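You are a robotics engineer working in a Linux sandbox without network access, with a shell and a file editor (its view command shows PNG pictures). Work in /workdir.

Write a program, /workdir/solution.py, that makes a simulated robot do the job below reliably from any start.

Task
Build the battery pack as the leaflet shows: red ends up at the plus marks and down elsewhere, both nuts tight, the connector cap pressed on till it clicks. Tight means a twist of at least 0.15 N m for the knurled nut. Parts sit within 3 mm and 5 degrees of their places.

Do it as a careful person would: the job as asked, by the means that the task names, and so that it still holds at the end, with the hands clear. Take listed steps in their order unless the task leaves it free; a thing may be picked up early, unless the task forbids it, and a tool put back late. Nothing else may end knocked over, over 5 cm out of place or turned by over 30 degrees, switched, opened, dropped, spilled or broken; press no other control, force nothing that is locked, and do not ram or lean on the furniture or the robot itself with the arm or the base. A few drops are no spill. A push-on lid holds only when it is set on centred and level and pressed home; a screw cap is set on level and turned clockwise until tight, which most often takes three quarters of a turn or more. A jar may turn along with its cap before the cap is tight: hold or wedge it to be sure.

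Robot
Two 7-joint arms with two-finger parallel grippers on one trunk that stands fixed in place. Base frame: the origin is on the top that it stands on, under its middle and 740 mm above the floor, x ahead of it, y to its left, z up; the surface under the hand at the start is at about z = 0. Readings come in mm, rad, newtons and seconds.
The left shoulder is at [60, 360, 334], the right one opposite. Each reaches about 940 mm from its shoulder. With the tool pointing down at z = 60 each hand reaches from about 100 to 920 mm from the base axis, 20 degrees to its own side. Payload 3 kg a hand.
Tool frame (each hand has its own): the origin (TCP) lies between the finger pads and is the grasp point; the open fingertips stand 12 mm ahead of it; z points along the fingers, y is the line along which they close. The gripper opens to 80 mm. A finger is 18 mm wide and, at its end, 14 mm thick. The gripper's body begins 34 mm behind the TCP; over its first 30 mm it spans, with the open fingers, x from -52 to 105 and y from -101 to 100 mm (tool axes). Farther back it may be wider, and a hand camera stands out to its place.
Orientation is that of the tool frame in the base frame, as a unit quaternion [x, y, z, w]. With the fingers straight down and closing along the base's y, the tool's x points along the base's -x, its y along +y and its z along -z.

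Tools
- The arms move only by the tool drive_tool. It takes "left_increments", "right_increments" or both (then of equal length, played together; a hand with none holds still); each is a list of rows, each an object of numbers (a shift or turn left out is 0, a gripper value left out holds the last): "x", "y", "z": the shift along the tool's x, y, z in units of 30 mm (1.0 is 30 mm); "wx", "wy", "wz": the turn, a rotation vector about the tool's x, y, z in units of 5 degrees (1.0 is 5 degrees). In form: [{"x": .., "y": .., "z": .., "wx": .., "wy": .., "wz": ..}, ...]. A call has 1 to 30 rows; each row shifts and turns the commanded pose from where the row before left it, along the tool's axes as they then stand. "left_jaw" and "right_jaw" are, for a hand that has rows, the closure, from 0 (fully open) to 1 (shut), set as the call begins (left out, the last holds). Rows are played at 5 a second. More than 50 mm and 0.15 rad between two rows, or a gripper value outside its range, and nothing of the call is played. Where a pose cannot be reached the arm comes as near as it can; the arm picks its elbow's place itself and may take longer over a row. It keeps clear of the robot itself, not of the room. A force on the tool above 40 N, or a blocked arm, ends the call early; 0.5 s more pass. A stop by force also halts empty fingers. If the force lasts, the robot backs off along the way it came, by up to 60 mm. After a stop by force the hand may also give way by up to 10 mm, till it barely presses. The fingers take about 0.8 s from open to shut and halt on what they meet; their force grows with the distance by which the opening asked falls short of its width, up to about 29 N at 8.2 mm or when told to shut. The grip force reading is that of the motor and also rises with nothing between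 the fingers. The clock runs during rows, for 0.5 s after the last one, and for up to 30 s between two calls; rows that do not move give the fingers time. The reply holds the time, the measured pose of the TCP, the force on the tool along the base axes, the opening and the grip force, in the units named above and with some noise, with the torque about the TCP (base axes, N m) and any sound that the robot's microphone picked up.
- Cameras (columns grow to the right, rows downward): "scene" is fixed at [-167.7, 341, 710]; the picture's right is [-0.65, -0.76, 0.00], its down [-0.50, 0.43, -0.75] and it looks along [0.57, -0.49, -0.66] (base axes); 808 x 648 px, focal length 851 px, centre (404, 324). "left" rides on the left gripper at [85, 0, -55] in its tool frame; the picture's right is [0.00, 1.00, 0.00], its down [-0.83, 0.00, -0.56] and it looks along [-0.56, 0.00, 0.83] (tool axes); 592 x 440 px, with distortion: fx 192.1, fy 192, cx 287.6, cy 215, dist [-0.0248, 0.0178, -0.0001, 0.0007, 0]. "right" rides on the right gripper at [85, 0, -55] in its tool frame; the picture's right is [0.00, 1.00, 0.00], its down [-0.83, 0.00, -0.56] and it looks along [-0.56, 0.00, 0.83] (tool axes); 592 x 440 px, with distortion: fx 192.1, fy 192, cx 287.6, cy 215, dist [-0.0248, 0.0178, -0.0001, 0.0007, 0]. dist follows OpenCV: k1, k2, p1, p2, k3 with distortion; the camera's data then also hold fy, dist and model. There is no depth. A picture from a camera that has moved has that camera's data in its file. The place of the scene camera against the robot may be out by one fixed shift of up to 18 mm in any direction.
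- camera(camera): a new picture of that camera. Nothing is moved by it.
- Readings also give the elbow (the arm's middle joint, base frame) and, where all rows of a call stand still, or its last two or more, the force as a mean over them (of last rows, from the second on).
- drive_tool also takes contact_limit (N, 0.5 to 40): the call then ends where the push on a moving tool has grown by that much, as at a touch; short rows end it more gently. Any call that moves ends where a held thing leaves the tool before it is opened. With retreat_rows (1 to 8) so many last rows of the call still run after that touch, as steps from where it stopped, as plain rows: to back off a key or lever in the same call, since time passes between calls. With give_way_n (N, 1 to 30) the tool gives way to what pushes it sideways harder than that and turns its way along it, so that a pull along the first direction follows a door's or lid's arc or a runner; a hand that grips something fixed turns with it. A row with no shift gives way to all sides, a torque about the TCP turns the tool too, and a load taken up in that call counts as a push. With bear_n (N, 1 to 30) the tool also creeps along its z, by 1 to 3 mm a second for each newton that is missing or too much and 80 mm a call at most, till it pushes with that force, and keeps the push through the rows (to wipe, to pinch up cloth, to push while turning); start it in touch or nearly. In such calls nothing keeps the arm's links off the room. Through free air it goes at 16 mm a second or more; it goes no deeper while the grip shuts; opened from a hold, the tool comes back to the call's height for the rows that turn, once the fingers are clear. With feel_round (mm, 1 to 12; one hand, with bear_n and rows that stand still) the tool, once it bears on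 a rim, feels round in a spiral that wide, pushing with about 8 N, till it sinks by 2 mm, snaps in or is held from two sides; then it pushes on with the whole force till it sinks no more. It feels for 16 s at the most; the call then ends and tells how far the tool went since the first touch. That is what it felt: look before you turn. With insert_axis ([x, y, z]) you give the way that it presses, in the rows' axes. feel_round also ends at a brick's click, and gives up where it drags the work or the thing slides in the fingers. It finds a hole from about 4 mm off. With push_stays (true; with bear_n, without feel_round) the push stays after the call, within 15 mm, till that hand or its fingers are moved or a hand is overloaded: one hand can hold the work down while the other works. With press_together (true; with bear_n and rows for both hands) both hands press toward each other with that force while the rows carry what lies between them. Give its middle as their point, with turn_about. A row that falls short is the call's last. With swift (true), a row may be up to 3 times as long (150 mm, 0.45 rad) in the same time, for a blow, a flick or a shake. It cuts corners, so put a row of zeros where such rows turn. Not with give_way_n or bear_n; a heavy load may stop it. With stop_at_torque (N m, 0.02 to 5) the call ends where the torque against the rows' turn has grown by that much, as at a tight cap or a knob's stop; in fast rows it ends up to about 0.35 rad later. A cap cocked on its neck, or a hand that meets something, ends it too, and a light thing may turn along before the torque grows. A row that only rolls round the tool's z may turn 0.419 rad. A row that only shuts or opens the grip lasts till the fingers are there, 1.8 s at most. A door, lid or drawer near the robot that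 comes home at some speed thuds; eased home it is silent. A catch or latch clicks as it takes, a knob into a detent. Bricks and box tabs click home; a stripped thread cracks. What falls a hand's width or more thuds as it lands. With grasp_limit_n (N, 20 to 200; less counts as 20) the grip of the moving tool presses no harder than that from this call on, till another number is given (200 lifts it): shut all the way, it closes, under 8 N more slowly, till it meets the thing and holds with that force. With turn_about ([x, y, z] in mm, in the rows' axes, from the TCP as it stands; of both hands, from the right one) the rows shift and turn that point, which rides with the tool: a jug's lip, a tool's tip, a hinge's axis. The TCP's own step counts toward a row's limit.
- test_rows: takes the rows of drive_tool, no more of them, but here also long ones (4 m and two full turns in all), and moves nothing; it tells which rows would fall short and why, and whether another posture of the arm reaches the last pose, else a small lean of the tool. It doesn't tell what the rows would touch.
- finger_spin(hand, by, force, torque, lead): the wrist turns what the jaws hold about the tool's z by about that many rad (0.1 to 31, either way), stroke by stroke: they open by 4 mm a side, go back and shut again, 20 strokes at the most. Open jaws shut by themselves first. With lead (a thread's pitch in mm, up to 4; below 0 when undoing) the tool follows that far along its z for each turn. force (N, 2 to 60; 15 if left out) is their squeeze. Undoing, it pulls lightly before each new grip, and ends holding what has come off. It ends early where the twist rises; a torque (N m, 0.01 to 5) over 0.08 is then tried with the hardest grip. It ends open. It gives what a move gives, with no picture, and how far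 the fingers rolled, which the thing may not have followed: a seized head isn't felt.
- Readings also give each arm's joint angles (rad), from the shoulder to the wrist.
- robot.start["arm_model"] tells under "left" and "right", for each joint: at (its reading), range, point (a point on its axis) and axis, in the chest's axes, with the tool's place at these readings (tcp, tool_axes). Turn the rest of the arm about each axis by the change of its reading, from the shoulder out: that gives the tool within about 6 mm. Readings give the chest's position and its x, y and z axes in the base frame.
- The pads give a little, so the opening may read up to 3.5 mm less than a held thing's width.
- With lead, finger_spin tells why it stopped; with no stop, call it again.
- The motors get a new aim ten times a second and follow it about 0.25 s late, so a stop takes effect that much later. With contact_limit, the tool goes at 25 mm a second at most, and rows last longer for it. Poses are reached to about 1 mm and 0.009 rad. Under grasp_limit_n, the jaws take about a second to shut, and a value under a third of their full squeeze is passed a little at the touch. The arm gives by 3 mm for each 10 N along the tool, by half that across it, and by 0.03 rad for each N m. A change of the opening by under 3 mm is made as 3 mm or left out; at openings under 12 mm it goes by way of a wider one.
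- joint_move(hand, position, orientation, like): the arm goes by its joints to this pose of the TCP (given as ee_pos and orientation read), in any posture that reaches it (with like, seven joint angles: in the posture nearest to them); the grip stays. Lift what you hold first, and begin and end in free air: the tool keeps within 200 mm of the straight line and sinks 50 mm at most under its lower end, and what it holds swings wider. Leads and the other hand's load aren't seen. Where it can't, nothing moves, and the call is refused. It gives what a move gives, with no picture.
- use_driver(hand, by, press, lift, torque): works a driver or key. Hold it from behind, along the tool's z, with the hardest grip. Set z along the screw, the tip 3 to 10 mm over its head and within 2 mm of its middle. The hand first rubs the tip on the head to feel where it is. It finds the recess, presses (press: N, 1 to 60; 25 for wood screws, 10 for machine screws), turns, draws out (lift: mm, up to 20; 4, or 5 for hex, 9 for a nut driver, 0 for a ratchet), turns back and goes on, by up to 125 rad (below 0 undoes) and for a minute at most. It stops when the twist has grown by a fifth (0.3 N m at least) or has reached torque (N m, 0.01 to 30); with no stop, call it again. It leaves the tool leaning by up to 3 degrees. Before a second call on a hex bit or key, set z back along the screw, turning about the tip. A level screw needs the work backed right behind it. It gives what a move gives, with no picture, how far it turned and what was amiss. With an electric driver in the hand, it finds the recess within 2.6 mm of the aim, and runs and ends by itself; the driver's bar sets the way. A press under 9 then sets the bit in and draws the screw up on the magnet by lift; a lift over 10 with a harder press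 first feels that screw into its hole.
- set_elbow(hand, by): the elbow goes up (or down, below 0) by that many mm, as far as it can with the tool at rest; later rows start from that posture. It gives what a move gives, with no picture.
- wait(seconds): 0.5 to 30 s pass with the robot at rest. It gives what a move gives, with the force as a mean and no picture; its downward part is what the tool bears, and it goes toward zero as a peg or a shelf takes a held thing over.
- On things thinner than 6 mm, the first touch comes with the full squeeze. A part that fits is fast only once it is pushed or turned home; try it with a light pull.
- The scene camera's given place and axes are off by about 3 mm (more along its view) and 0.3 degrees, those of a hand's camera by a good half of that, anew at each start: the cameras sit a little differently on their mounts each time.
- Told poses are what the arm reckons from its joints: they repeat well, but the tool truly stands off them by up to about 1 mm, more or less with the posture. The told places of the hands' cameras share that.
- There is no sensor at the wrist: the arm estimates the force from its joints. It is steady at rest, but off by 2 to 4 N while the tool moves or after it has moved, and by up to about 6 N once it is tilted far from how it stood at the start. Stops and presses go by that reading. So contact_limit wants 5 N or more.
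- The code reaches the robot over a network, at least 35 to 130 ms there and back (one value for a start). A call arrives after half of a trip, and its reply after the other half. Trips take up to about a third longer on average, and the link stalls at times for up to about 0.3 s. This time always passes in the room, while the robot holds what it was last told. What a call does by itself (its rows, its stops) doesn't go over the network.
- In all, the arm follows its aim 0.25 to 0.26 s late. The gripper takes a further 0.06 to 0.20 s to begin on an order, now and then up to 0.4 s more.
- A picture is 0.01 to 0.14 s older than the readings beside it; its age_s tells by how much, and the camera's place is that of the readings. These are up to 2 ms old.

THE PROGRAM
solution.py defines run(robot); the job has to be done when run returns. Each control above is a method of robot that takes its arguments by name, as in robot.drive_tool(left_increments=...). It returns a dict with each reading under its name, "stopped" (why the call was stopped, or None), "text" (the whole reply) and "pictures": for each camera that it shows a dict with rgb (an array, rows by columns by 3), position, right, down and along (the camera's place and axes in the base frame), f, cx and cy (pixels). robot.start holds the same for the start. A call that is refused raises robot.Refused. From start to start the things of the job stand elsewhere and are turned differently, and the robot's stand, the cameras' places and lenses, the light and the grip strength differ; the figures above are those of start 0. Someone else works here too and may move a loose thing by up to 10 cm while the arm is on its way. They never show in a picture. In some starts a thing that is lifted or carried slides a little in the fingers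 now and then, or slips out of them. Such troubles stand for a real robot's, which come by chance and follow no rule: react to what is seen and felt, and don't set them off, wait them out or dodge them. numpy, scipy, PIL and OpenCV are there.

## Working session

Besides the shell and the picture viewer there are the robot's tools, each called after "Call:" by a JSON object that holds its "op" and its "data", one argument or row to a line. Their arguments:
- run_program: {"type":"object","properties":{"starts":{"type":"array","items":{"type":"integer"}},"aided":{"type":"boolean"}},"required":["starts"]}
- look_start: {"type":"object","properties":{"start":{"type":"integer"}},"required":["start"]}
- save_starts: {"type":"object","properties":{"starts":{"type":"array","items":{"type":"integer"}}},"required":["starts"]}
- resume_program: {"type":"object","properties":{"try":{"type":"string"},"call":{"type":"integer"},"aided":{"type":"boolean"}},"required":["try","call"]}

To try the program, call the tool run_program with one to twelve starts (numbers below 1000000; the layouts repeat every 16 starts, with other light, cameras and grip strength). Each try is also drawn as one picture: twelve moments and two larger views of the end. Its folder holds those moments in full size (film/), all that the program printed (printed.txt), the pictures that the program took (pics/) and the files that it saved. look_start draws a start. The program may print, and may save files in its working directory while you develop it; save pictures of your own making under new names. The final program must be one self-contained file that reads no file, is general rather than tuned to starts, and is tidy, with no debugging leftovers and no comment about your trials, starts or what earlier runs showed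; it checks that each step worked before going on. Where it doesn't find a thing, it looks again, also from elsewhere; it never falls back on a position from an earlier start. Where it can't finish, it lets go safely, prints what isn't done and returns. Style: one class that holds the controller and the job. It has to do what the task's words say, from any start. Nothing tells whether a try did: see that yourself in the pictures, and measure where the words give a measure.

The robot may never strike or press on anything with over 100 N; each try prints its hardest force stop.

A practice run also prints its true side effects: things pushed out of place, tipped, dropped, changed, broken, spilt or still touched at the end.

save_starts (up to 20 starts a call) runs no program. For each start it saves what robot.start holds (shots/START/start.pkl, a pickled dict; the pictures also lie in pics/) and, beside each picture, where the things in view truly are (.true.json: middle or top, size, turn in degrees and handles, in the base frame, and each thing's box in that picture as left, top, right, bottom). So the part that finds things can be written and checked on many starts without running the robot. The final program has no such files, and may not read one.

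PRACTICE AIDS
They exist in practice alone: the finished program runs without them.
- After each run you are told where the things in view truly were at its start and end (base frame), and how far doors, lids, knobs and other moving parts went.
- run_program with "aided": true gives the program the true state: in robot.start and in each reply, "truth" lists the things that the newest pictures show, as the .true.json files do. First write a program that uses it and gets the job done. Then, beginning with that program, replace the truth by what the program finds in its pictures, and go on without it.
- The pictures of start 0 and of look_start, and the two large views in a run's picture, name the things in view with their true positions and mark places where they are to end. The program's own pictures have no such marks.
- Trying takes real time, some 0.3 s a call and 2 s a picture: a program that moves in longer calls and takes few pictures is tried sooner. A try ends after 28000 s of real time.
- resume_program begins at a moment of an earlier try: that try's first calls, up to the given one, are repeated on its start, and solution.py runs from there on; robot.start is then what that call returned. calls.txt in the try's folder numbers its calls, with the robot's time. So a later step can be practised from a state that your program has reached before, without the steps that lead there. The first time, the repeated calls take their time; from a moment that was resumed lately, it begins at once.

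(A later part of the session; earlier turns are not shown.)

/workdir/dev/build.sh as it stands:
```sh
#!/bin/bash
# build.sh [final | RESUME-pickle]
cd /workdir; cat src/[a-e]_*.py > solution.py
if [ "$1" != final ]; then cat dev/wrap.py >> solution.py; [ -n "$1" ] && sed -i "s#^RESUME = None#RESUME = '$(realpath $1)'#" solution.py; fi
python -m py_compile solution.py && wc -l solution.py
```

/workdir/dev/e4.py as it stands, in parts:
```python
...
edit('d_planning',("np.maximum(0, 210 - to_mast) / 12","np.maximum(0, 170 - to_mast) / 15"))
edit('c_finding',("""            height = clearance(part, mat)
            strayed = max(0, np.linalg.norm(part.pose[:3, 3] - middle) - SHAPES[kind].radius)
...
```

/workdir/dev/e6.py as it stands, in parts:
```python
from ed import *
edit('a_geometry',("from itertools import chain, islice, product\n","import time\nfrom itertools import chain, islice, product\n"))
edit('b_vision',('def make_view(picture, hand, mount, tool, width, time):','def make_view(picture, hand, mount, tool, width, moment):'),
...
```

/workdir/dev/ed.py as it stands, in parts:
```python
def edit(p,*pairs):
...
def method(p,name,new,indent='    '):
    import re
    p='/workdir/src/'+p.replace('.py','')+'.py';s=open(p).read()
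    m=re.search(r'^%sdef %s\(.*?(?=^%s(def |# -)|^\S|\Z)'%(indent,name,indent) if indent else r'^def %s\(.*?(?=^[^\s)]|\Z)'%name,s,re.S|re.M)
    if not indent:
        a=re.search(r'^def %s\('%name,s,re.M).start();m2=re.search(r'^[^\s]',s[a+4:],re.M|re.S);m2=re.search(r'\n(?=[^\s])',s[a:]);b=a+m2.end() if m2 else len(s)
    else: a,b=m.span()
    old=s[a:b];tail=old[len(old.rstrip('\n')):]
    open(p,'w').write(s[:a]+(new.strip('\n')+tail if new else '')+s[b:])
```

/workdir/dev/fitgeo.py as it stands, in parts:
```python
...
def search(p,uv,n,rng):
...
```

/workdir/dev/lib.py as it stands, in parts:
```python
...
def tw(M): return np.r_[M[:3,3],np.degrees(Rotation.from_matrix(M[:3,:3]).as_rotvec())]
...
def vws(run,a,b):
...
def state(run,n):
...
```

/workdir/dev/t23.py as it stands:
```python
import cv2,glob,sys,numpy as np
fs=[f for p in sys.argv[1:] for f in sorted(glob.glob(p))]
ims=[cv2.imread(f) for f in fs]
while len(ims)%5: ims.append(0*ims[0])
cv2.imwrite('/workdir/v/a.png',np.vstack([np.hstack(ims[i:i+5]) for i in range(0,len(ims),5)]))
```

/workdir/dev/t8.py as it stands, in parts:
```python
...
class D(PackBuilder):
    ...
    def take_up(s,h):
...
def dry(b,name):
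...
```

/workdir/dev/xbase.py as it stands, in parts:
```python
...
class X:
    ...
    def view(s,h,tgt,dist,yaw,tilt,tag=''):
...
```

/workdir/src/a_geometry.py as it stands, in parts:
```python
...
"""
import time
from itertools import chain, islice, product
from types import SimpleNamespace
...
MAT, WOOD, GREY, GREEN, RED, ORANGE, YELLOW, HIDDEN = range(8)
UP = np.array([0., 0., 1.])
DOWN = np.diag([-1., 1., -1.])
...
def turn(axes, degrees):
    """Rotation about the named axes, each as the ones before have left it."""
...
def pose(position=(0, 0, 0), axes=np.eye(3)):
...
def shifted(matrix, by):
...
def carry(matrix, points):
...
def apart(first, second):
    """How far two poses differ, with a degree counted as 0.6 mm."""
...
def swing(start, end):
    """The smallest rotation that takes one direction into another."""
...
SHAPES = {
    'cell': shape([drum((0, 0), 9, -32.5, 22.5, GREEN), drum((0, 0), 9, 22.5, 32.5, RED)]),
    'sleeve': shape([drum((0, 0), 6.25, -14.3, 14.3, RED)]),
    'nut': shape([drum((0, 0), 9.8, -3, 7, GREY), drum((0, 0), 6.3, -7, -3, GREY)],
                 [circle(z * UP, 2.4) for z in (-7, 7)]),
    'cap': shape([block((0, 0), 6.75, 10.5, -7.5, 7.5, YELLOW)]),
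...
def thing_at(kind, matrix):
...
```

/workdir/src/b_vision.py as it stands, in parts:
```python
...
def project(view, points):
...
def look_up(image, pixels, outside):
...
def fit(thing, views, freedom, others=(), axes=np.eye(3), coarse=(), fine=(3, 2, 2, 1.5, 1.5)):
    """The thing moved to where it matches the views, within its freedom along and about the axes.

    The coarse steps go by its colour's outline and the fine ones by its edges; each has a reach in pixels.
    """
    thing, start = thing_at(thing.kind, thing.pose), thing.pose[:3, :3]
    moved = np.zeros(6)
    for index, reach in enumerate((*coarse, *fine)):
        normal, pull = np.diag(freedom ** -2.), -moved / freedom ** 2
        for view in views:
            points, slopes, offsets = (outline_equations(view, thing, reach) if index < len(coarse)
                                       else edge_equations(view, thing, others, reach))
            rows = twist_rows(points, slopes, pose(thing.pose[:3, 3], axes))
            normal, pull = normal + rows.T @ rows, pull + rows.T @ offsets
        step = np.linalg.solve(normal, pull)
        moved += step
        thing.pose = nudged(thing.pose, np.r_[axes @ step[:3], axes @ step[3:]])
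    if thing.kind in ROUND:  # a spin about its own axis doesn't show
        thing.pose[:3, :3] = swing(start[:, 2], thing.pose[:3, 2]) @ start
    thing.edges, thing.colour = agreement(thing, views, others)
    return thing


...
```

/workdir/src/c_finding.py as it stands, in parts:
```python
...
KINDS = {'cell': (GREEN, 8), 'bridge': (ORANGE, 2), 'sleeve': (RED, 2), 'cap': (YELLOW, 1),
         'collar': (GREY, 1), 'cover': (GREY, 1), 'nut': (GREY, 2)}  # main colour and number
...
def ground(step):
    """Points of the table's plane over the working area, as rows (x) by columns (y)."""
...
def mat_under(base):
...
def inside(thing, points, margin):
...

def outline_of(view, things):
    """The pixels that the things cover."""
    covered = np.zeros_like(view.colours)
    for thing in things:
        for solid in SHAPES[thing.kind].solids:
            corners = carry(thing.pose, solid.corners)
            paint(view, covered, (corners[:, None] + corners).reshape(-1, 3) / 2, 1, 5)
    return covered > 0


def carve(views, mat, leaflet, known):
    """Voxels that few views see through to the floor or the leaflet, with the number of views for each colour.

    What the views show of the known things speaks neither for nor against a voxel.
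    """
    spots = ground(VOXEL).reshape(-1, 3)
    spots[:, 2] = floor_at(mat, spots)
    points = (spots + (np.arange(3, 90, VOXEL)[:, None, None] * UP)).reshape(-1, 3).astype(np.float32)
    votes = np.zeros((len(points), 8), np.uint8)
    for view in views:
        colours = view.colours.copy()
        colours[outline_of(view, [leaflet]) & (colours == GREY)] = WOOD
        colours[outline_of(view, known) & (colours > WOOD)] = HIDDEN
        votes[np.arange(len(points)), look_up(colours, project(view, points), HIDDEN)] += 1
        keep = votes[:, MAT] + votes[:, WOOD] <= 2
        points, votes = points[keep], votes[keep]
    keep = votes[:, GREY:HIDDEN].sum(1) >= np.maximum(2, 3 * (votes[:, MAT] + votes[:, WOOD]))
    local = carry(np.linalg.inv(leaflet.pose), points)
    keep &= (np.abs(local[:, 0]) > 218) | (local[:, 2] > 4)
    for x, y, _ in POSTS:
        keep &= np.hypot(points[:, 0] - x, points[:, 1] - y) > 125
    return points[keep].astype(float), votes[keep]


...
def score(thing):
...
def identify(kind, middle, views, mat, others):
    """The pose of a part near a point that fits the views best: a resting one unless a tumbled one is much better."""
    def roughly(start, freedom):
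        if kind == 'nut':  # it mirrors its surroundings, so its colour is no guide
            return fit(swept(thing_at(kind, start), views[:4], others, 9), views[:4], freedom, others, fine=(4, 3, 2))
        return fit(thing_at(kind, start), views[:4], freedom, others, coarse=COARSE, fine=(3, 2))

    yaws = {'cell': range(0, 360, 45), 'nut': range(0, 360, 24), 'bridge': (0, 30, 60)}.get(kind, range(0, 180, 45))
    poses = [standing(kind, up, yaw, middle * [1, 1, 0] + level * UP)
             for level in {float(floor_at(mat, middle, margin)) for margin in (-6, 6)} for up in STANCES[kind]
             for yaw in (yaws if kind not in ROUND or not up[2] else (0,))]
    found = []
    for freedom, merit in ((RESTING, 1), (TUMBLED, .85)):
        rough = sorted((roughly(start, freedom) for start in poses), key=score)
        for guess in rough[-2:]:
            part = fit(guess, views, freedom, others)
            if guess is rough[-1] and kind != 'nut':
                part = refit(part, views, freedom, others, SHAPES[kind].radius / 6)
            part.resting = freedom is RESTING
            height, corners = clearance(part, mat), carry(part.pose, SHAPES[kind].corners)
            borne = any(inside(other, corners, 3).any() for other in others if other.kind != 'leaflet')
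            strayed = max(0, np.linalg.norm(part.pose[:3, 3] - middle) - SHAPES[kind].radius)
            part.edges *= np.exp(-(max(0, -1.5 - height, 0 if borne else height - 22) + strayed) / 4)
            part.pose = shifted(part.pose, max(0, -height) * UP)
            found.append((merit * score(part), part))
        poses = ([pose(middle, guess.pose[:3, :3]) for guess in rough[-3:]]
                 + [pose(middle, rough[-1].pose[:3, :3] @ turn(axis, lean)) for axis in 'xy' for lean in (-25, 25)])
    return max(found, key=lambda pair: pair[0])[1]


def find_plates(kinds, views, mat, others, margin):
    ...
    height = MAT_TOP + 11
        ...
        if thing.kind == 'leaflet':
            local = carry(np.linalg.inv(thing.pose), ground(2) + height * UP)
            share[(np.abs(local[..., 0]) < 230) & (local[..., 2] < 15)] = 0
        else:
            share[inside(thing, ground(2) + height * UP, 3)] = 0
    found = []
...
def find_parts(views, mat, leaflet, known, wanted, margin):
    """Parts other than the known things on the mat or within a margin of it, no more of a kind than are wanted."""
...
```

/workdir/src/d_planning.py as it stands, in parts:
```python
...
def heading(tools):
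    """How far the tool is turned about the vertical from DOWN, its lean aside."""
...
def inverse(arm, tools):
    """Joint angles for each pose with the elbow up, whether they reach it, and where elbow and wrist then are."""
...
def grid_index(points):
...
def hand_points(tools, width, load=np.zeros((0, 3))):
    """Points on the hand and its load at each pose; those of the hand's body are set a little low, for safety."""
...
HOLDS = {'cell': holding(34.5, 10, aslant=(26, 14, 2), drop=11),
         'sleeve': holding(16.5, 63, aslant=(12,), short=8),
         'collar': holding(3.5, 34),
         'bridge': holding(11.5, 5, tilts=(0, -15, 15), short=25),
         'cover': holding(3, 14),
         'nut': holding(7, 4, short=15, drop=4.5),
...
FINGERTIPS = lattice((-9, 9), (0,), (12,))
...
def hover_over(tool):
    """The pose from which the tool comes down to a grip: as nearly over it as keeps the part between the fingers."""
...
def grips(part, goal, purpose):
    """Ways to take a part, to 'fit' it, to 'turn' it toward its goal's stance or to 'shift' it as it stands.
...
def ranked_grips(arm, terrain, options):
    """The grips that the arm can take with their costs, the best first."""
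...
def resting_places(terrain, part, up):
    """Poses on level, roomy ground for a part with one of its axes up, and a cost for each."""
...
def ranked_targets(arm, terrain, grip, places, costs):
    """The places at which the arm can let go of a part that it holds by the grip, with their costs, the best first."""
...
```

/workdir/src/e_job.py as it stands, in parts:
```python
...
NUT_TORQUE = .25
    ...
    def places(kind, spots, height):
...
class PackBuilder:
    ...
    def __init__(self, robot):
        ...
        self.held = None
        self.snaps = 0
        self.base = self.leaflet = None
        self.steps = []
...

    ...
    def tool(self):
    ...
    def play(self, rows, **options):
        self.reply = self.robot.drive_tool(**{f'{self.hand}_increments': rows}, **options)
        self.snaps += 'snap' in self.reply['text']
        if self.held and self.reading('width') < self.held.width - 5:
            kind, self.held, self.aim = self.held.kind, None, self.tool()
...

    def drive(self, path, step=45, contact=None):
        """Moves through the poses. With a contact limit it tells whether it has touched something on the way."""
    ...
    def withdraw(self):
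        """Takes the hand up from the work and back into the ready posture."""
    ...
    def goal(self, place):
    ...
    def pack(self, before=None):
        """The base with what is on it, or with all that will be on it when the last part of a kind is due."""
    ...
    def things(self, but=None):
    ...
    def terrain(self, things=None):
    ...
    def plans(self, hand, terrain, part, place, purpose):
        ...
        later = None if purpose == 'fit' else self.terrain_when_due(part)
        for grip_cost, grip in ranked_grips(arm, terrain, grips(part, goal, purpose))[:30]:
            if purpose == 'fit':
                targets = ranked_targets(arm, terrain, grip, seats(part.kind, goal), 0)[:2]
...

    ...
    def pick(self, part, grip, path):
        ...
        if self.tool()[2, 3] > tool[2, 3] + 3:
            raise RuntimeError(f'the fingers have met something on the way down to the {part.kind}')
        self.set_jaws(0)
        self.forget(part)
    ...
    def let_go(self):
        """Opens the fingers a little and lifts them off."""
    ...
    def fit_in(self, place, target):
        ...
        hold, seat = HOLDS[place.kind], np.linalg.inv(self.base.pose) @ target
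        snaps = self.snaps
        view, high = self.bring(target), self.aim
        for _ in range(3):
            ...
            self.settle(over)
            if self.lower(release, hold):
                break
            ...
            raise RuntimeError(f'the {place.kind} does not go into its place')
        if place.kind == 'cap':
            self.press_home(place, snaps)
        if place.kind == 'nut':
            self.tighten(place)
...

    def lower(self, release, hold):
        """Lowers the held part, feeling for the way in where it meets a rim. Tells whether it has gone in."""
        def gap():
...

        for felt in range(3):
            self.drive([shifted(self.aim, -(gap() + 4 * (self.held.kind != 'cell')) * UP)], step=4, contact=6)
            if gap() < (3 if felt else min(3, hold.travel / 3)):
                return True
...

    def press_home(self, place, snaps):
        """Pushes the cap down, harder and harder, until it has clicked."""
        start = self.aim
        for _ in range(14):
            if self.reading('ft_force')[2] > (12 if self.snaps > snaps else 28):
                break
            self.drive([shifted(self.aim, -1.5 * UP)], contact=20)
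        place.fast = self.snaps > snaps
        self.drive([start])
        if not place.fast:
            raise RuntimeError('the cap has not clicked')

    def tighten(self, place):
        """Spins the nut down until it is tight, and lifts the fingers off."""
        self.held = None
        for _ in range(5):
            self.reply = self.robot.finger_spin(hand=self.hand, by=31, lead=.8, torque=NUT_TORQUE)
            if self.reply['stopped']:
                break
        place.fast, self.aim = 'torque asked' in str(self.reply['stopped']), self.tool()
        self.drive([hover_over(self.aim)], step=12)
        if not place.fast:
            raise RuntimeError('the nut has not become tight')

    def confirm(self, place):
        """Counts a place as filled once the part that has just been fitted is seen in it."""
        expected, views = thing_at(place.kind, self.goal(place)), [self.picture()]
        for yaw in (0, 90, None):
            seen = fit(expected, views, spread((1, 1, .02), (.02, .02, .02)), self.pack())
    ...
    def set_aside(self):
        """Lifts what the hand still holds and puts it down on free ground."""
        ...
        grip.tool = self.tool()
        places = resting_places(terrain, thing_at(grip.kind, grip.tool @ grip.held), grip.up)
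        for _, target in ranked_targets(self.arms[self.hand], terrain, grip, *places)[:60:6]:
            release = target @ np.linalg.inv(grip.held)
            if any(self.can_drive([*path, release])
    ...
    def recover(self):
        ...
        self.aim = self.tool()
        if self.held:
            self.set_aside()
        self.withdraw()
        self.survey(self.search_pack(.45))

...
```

View /workdir/runs/026_start0/film.png

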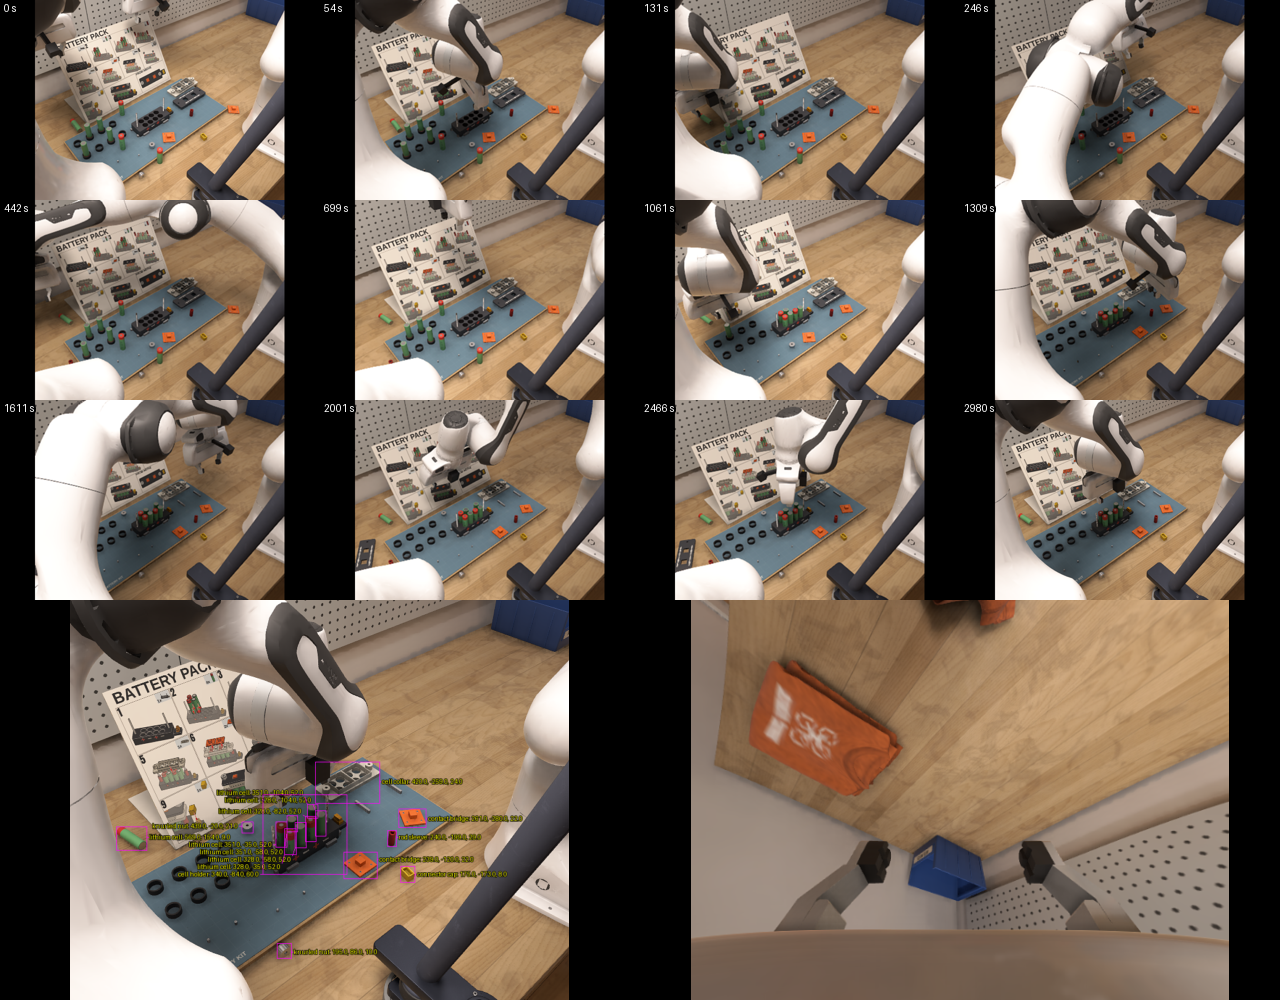

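```bash
cd /workdir/dev; cat > e8.py <<'E'
from ed import *
edit('c_finding',
("""    for view in views:
        colours = view.colours.copy()
        colours[outline_of(view, [leaflet]) & (colours == GREY)] = WOOD
        colours[outline_of(view, known) & (colours > WOOD)] = HIDDEN
        votes[np.arange(len(points)), look_up(colours, project(view, points), HIDDEN)] += 1
""","""    for view in views:
        colours, sheet, pixels = view.colours.copy(), outline_of(view, [leaflet]), project(view, points)
        colours[sheet & (colours == GREY)] = WOOD
        colours[outline_of(view, known) & (colours > WOOD)] = HIDDEN
        behind = look_up(sheet, pixels, False) & ((points - leaflet.pose[:3, 3]) @ leaflet.pose[:3, 2] < 0)
        votes[np.arange(len(points)), np.where(behind, HIDDEN, look_up(colours, pixels, HIDDEN))] += 1
"""),
("""    local = carry(np.linalg.inv(leaflet.pose), points)
    keep &= (np.abs(local[:, 0]) > 218) | (local[:, 2] > 4)
""","""    keep &= depth_in(leaflet, points, 4) < -4
"""),
("""def outline_of(""",'''def depth_in(leaflet, points, margin):
    """How far the points lie behind the leaflet's face, and inside its sides and a margin to them."""
    local = carry(np.linalg.inv(leaflet.pose), points)
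    return np.minimum(-local[..., 2], 210 + margin - np.abs(local[..., 0]))


def outline_of('''),
("""            borne = any(inside(other, corners, 3).any() for other in others if other.kind != 'leaflet')
            strayed = max(0, np.linalg.norm(part.pose[:3, 3] - middle) - SHAPES[kind].radius)
""","""            borne = any(inside(other, corners, 3).any() for other in others[1:])
            strayed = max(0, np.linalg.norm(part.pose[:3, 3] - middle) - SHAPES[kind].radius)
            strayed += max(0, depth_in(others[0], corners, -40).max() - 3)
"""),
('''a resting one unless a tumbled one is much better."""
''','''a resting one unless a tumbled one is much better.

    The first of the other things is the leaflet, whose drawings are no parts.
    """
'''),
("""            local = carry(np.linalg.inv(thing.pose), ground(2) + height * UP)
            share[(np.abs(local[..., 0]) < 230) & (local[..., 2] < 15)] = 0
""","""            share[depth_in(thing, ground(2) + height * UP, 5) > -15] = 0
"""))
edit('e_job',
("        self.snaps = 0\n","        self.clicked = False\n        self.blocked = []\n"),
("        self.snaps += 'snap' in self.reply['text']\n","        self.clicked |= bool(self.held) and self.held.kind == 'cap' and 'snap' in self.reply['text']\n"),
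("        snaps = self.snaps\n",""),
("self.press_home(place, snaps)","self.press_home(place)"),
("def press_home(self, place, snaps):","def press_home(self, place):"),
("(12 if self.snaps > snaps else 28)","(12 if self.clicked else 28)"),
("place.fast = self.snaps > snaps","place.fast = self.clicked"),
("            if gap() < (3 if felt","            if self.clicked or gap() < (3 if felt"),
("""        if self.held:
            self.set_aside()
        self.withdraw()
""","""        if self.held and self.clicked:
            self.steps[-1][0].fast = True
            self.let_go()
        elif self.held:
            self.set_aside()
        self.withdraw()
"""),
("""        places = resting_places(terrain, thing_at(grip.kind, grip.tool @ grip.held), grip.up)
        for _, target in ranked_targets(self.arms[self.hand], terrain, grip, *places)[:60:6]:
""","""        places, costs = resting_places(terrain, thing_at(grip.kind, grip.tool @ grip.held), grip.up)
        tips = carry(places[0] @ np.linalg.inv(grip.held), FINGERTIPS)
        bottom = carry(places[0], SHAPES[grip.kind].corners)[:, 2].min()
        places[:, 2, 3] += max(0, bottom + 1.5 - tips[:, 2].min())
        for _, target in ranked_targets(self.arms[self.hand], terrain, grip, places, costs)[:60:6]:
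"""),
("""        for grip_cost, grip in ranked_grips(arm, terrain, grips(part, goal, purpose))[:30]:
""","""        ranked = ranked_grips(arm, terrain, grips(part, goal, purpose))
        for grip_cost, grip in islice((r for r in ranked if all(apart(r[1].tool, b) > 12 for b in self.blocked)), 30):
"""),
("""            raise RuntimeError(f'the fingers have met something on the way down to the {part.kind}')
""","""            self.blocked = [tool, *self.blocked[:3]]
            raise RuntimeError(f'the fingers have met something on the way down to the {part.kind}')
"""))
method('e_job','tighten','''    def tighten(self, place):
        """Spins the nut down until it is tight, and lifts the fingers off."""
        self.held, start = None, self.tool()
        low = shifted(start, (self.goal(place)[2, 3] + HOLDS['nut'].along + 1.5 - start[2, 3]) * UP)
        for _ in range(6):
            self.reply = self.robot.finger_spin(hand=self.hand, by=31, force=22, lead=.8, torque=NUT_TORQUE)
            self.aim, stopped = self.tool(), self.reply['stopped'] or ''
            twist = re.search(r'at about ([\\d.]+) N m', stopped)
            place.fast = 'torque asked' in stopped or bool(twist and float(twist[1]) >= .9 * NUT_TORQUE)
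            if place.fast:
                break
            self.drive([pose(low[:3, 3], self.aim[:3, :3])], step=3, contact=8)
        self.drive([hover_over(self.aim)], step=12)
        if not place.fast:
            raise RuntimeError('the nut has not become tight')
''')
edit('a_geometry',("import time\n","import re\nimport time\n"))
E
python e8.py; cat > t31.py <<'E'
from lib import *
B=state('026_start0',int(sys.argv[1]));V=vws('026_start0',*map(int,sys.argv[2:4]));print(len(V),tw(B.leaflet.pose))
mat=mat_under(B.base);known=B.pack()+[p for p in B.parts if not(p.kind=='cell' and p.pose[0,3]>500)]
w={k:0 for k in KINDS};w['cell']=1
for m in(110,180):
    t=time.time();P=find_parts(V,mat,B.leaflet,known,w,m);print([(p.pose[:3,3],p.pose[:3,2],score(p)) for p in P],time.time()-t)
E
ls ../runs/026_start0/st | tr '\n' ' '; grep -n "survey\|inspect" ../runs/026_start0/log.txt | head -12; export OMP_NUM_THREADS=1; python t31.py 259 108 133;python t31.py 259 147 185; python t31.py 259 314 339
```

```text
0259.pkl 0345.pkl 0387.pkl 0427.pkl 0461.pkl 0487.pkl 0512.pkl 0540.pkl 0566.pkl 0625.pkl 0645.pkl 0674.pkl 0703.pkl 0743.pkl 0766.pkl 0787.pkl 0813.pkl 0833.pkl 0853.pkl 0926.pkl 0999.pkl 1201.pkl 1406.pkl 1608.pkl 1801.pkl 6:[50 72s cpu6 left] survey 
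9:[75 90s cpu89 left] inspect cell[514.1 140.2   9. ] up[ 1. -0. -0.]
11:[88 154s cpu100 left] inspect cap[ 175.5 -173.     7.5] up[-0.  0.  1.]
13:[96 175s cpu102 left] inspect nut[255.2  -5.4  21. ] up[ 0. -0.  1.]
15:[102 189s cpu106 left] inspect nut[195.4  84.9   9.8] up[1. 0. 0.]
34:[108 202s cpu109 left] survey 
64:[147 266s cpu140 left] survey 
96:[213 368s cpu177 right] survey 
134:[289 485s cpu224 right] survey 
154:[314 514s cpu248 right] survey 
157:[339 554s cpu263 right] inspect cell[528.  -73.1  42.5] up[-0.  0.  1.]
185:[362 612s cpu270 right] survey 
9 [ 494.63 -106.55    0.01   47.07  -46.21  -80.  ]
[] 6.674551725387573
[] 6.72739315032959
13 [ 494.63 -106.55    0.01   47.07  -46.21  -80.  ]
[(array([568.56, 153.6 ,   9.  ]), array([ 0.98,  0.21, -0.  ]), np.float64(0.4680162205677463))] 7.386666536331177
[(array([568.59, 153.6 ,   9.  ]), array([ 0.98,  0.21, -0.  ]), np.float64(0.4661357491856773))] 7.413760185241699
9 [ 494.63 -106.55    0.01   47.07  -46.21  -80.  ]
[] 6.557114362716675
[] 7.176724672317505
```

```bash
cd /workdir/dev; cat > e9.py <<'E'
from ed import *
edit('e_job',
("        self.clicked = False\n",""),
("        self.clicked |= bool(self.held) and self.held.kind == 'cap' and 'snap' in self.reply['text']\n",
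"""        if self.held and self.held.kind == 'cap' and 'snap' in self.reply['text']:
            self.steps[-1][0].filled = True
"""),
("(12 if self.clicked else 28)","(12 if place.filled else 28)"),
("""        place.fast = self.clicked
        self.drive([start])
        if not place.fast:
""","""        self.drive([start])
        if not place.filled:
"""),
("            if self.clicked or gap() < (3 if felt else min(3, hold.travel / 3)):","            if place.filled or gap() < (3 if felt else min(3, HOLDS[place.kind].travel / 3)):"),
("def lower(self, release, hold):","def lower(self, place, release):"),
("self.lower(release, hold)","self.lower(place, release)"),
("(self.held.kind != 'cell')","(place.kind != 'cell')"),
("""        if self.held and self.clicked:
            self.steps[-1][0].fast = True
            self.let_go()
        elif self.held:
""","""        if self.held:
"""),
("""            self.let_go()
        self.confirm(place)
""","""            self.let_go()
        if not place.filled:
            self.confirm(place)
"""))
E
python e9.py; cat > t32.py <<'E'
exec(open('t8.py').read().split('for s in map')[0])
s=state('026_start0',703);b=D(R);b.log=[]
b.base,b.leaflet,b.parts,b.clutter,b.steps=s.base,s.leaflet,[p for p in s.parts if p.kind!='cell'],s.clutter,s.steps
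b.clutter=b.clutter[np.linalg.norm(b.clutter[:,:2]-(569,154),axis=1)>50]
b.parts.append(thing_at('cell',pose((568.6,153.6,9),swing(UP,np.array([.98,.21,0])))));b.take_up('left');dry(b,'x')
# what was near the blocked grip
s=state('026_start0',259);T=s.terrain([t for t in s.things() if t.kind!='bridge'])
tool=pose((197.6,-371.1,28.7),turn('zy',(-37,-45))@DOWN);print(heading(tool),tool[2,0])
for t in (-45,45):
  tool=pose((197.6,-371.1,28.7),turn('zy',(-37,t))@DOWN);P=hand_points(tool[None],27)[0];gap=P[:,2]-np.maximum(T.floor,T.heights)[grid_index(P)];i=np.argsort(gap)[:4];print(tool[2,0],P[i],gap[i]);print(inverse(s.arms['right'],tool[None]))
E
OMP_NUM_THREADS=1 python t32.py
```

```text
x 21s OK <l> <r> [cell [568 153   9] 160/45 > [440 280   8] 147/45] [cell [440 280   8] 147/-30 > [460 260  32] 162/59] cel <l> sle sle col bri bri cov nut [nut [195  85   9] 0/-19 > [240 140  22] -134/54] nut <r> [cap [ 175 -172    7] 80/45 > [ 400 -280   22] 135/-29] [cap [ 401 -281   20] 135/39 > [ 400 -260   22] 135/-34] cap(-45/29>-89/30)
-0.6457718232379019 -0.7071067811865475
-0.7071067811865475 [[ 119.82 -307.48  -10.57]
 [ 124.63 -301.09  -10.57]
 [ 110.19 -320.26  -10.57]
 [ 115.   -313.87  -10.57]] [-1009.57 -1009.57 -1009.57 -1009.57]
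(array([[2.16, 0.78, 2.32, 2.96, 2.5 , 0.11, 2.  ]]), array([False]), array([[  23.4 , -282.4 ,  649.11]]), array([[  -5.29, -580.93,  395.53]]))
0.7071067811865475 [[ 204.03 -359.04   13.85]
 [ 183.57 -386.2    13.85]
 [ 212.46 -347.86   13.85]
 [ 208.24 -353.45   13.85]] [13.15 13.15 13.15 13.15]
(array([[-0.25,  0.22, -0.03,  2.96,  0.39,  0.75, -0.03]]), array([False]), array([[ 203.95, -399.44,  624.41]]), array([[ 269.82, -420.68,  237.82]]))
```

```bash
cd /workdir/dev; for r in 022_start2 026_start15 024_start13; do ls ../runs/$r/ov/*held* | tail -1; done > l.txt; python t23.py ../runs/026_start8/ov/0831_held.jpg ../runs/026_start8/ov/0839_held.jpg $(cat l.txt); grep -h "  held " ../runs/02[246]_start*/log.txt | sed -E 's/ +/ /g; s/\[ /[/g' | awk '{split($0,a,"d\\["); split(a[2],b," "); d=sqrt(b[1]^2+b[2]^2+b[3]^2); if(d>2) print}'
```

```text
 held bridge s0.27 d[0.8 -1.6 2.3 -0. -0. 0. ] true-est [-0.5 1.4 -1.7]
 held sleeve s0.59 d[0.8 -0. -1.9 -0. 0. -0. ] true-est [0. 1.4 1.3]
 held cap s0.43 d[-2.5 2.5 -0.7 -0. -0. -0. ]
 held cap s0.37 d[3.5 0.2 -0.3 0. 0. 0. ]
 held cell s0.73 d[0.4 -3.1 0.9 0. -0. 0. ] true-est [0.5 2.9 -0.3]
 held cap s0.47 d[0. -2.4 -5.3 -0. -0. -0. ]
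 held cell s0.42 d[1.7 0.2 -1.3 0. -0. -0. ] true-est [-0.9 -0.5 -0.1]
 held cell s0.52 d[1.2 0.4 -1.7 -0. -0. 0. ] true-est [-0.5 -0.3 1.2]
 held cell s0.65 d[0.4 -0.8 -1.9 0. 0. 0. ] true-est [0.1 0.3 0.2]
 held bridge s0.53 d[0.9 0.1 -5.1 0. -0. -0. ] true-est [-0.8 -0.1 0.4]
 held nut s0.63 d[-0.1 0.3 -3.3 -0. 0. 0. ] true-est [0.6 -0. 7.5]
 held cell s0.65 d[-0.1 -2.8 -1. 0. 0. -0. ] true-est [-0.3 1. 0.7]
 held cap s0.39 d[2.8 1.6 0.1 -0. 0. 0. ]
 held cell s0.62 d[-0.9 1.5 -1.3 0. -0. -0. ] true-est [1.2 -0.6 0.3]
 held cap s0.44 d[0. 3.8 4.4 0. -0. 0. ]
```

View /workdir/v/a.png

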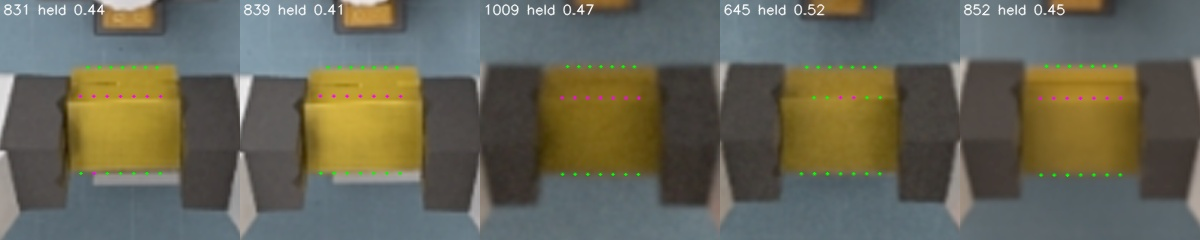

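```bash
cd /workdir/dev; cat > e10.py <<'E'
from ed import *
edit('e_job',
("""            if self.lower(place, release):
                break
""","""            gone_in = self.lower(place, release)
            if self.press_home(place) if place.kind == 'cap' else gone_in:
                break
"""),
("""        if place.kind == 'cap':
            self.press_home(place)
""",""),
('''"""Pushes the cap down, harder and harder, until it has clicked."""''','''"""Pushes the cap down, harder and harder, until it clicks. Tells whether it has."""'''),
("""        if not place.filled:
            raise RuntimeError('the cap has not clicked')
""","""        return place.filled
"""),
("        for _ in range(14):\n","        for _ in range(10):\n"))
E
python e10.py; sed -n '/def fit_in/,/def confirm/p' ../src/e_job.py; cd ..; dev/build.sh
```

```text
    def fit_in(self, place, target):
        """Lowers the held part into its place, makes it fast and checks that it is there."""
        hold, seat = HOLDS[place.kind], np.linalg.inv(self.base.pose) @ target
        view, high = self.bring(target), self.aim
        for _ in range(3):
            load = thing_at(place.kind, self.tool() @ self.held.held)
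            base = fit(self.base, [view], spread((1, 1, .01), (.02, .02, .5)), [*self.pack()[1:], load])
            release = (base if score(base) > .3 else self.base).pose @ seat @ np.linalg.inv(self.held.held)
            over = shifted(release, (hold.travel + 6) * UP)
            self.sink(over)
            self.settle(over)
            gone_in = self.lower(place, release)
            if self.press_home(place) if place.kind == 'cap' else gone_in:
                break
            self.drive([shifted(self.aim, (high - self.aim)[2, 3] * UP)], step=15)
            view = self.look_at_load()
        else:
            raise RuntimeError(f'the {place.kind} does not go into its place')
        if place.kind == 'nut':
            self.tighten(place)
        else:
            self.let_go()
        if not place.filled:
            self.confirm(place)

    def lower(self, place, release):
        """Lowers the held part, feeling for the way in where it meets a rim. Tells whether it has gone in."""
        def gap():
            return (self.tool() - release)[2, 3]

        for felt in range(3):
            self.drive([shifted(self.aim, -(gap() + 4 * (place.kind != 'cell')) * UP)], step=4, contact=6)
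            if place.filled or gap() < (3 if felt else min(3, HOLDS[place.kind].travel / 3)):
                return True
            if felt < 2:
                self.play([{'x': 0.}], bear_n=6, feel_round=4, insert_axis=(-self.tool()[2, :3]).tolist())
                self.aim = self.tool()
        return False

    def press_home(self, place):
        """Pushes the cap down, harder and harder, until it clicks. Tells whether it has."""
        start = self.aim
        for _ in range(10):
            if self.reading('ft_force')[2] > (12 if place.filled else 28):
                break
            self.drive([shifted(self.aim, -1.5 * UP)], contact=20)
        self.drive([start])
        return place.filled

    def tighten(self, place):
        """Spins the nut down until it is tight, and lifts the fingers off."""
        self.held, start = None, self.tool()
        low = shifted(start, (self.goal(place)[2, 3] + HOLDS['nut'].along + 1.5 - start[2, 3]) * UP)
        for _ in range(6):
            self.reply = self.robot.finger_spin(hand=self.hand, by=31, force=22, lead=.8, torque=NUT_TORQUE)
            self.aim, stopped = self.tool(), self.reply['stopped'] or ''
            twist = re.search(r'at about ([\d.]+) N m', stopped)
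            place.fast = 'torque asked' in stopped or bool(twist and float(twist[1]) >= .9 * NUT_TORQUE)
            if place.fast:
                break
            self.drive([pose(low[:3, 3], self.aim[:3, :3])], step=3, contact=8)
        self.drive([hover_over(self.aim)], step=12)
        if not place.fast:
            raise RuntimeError('the nut has not become tight')

    def confirm(self, place):
1928 solution.py
```

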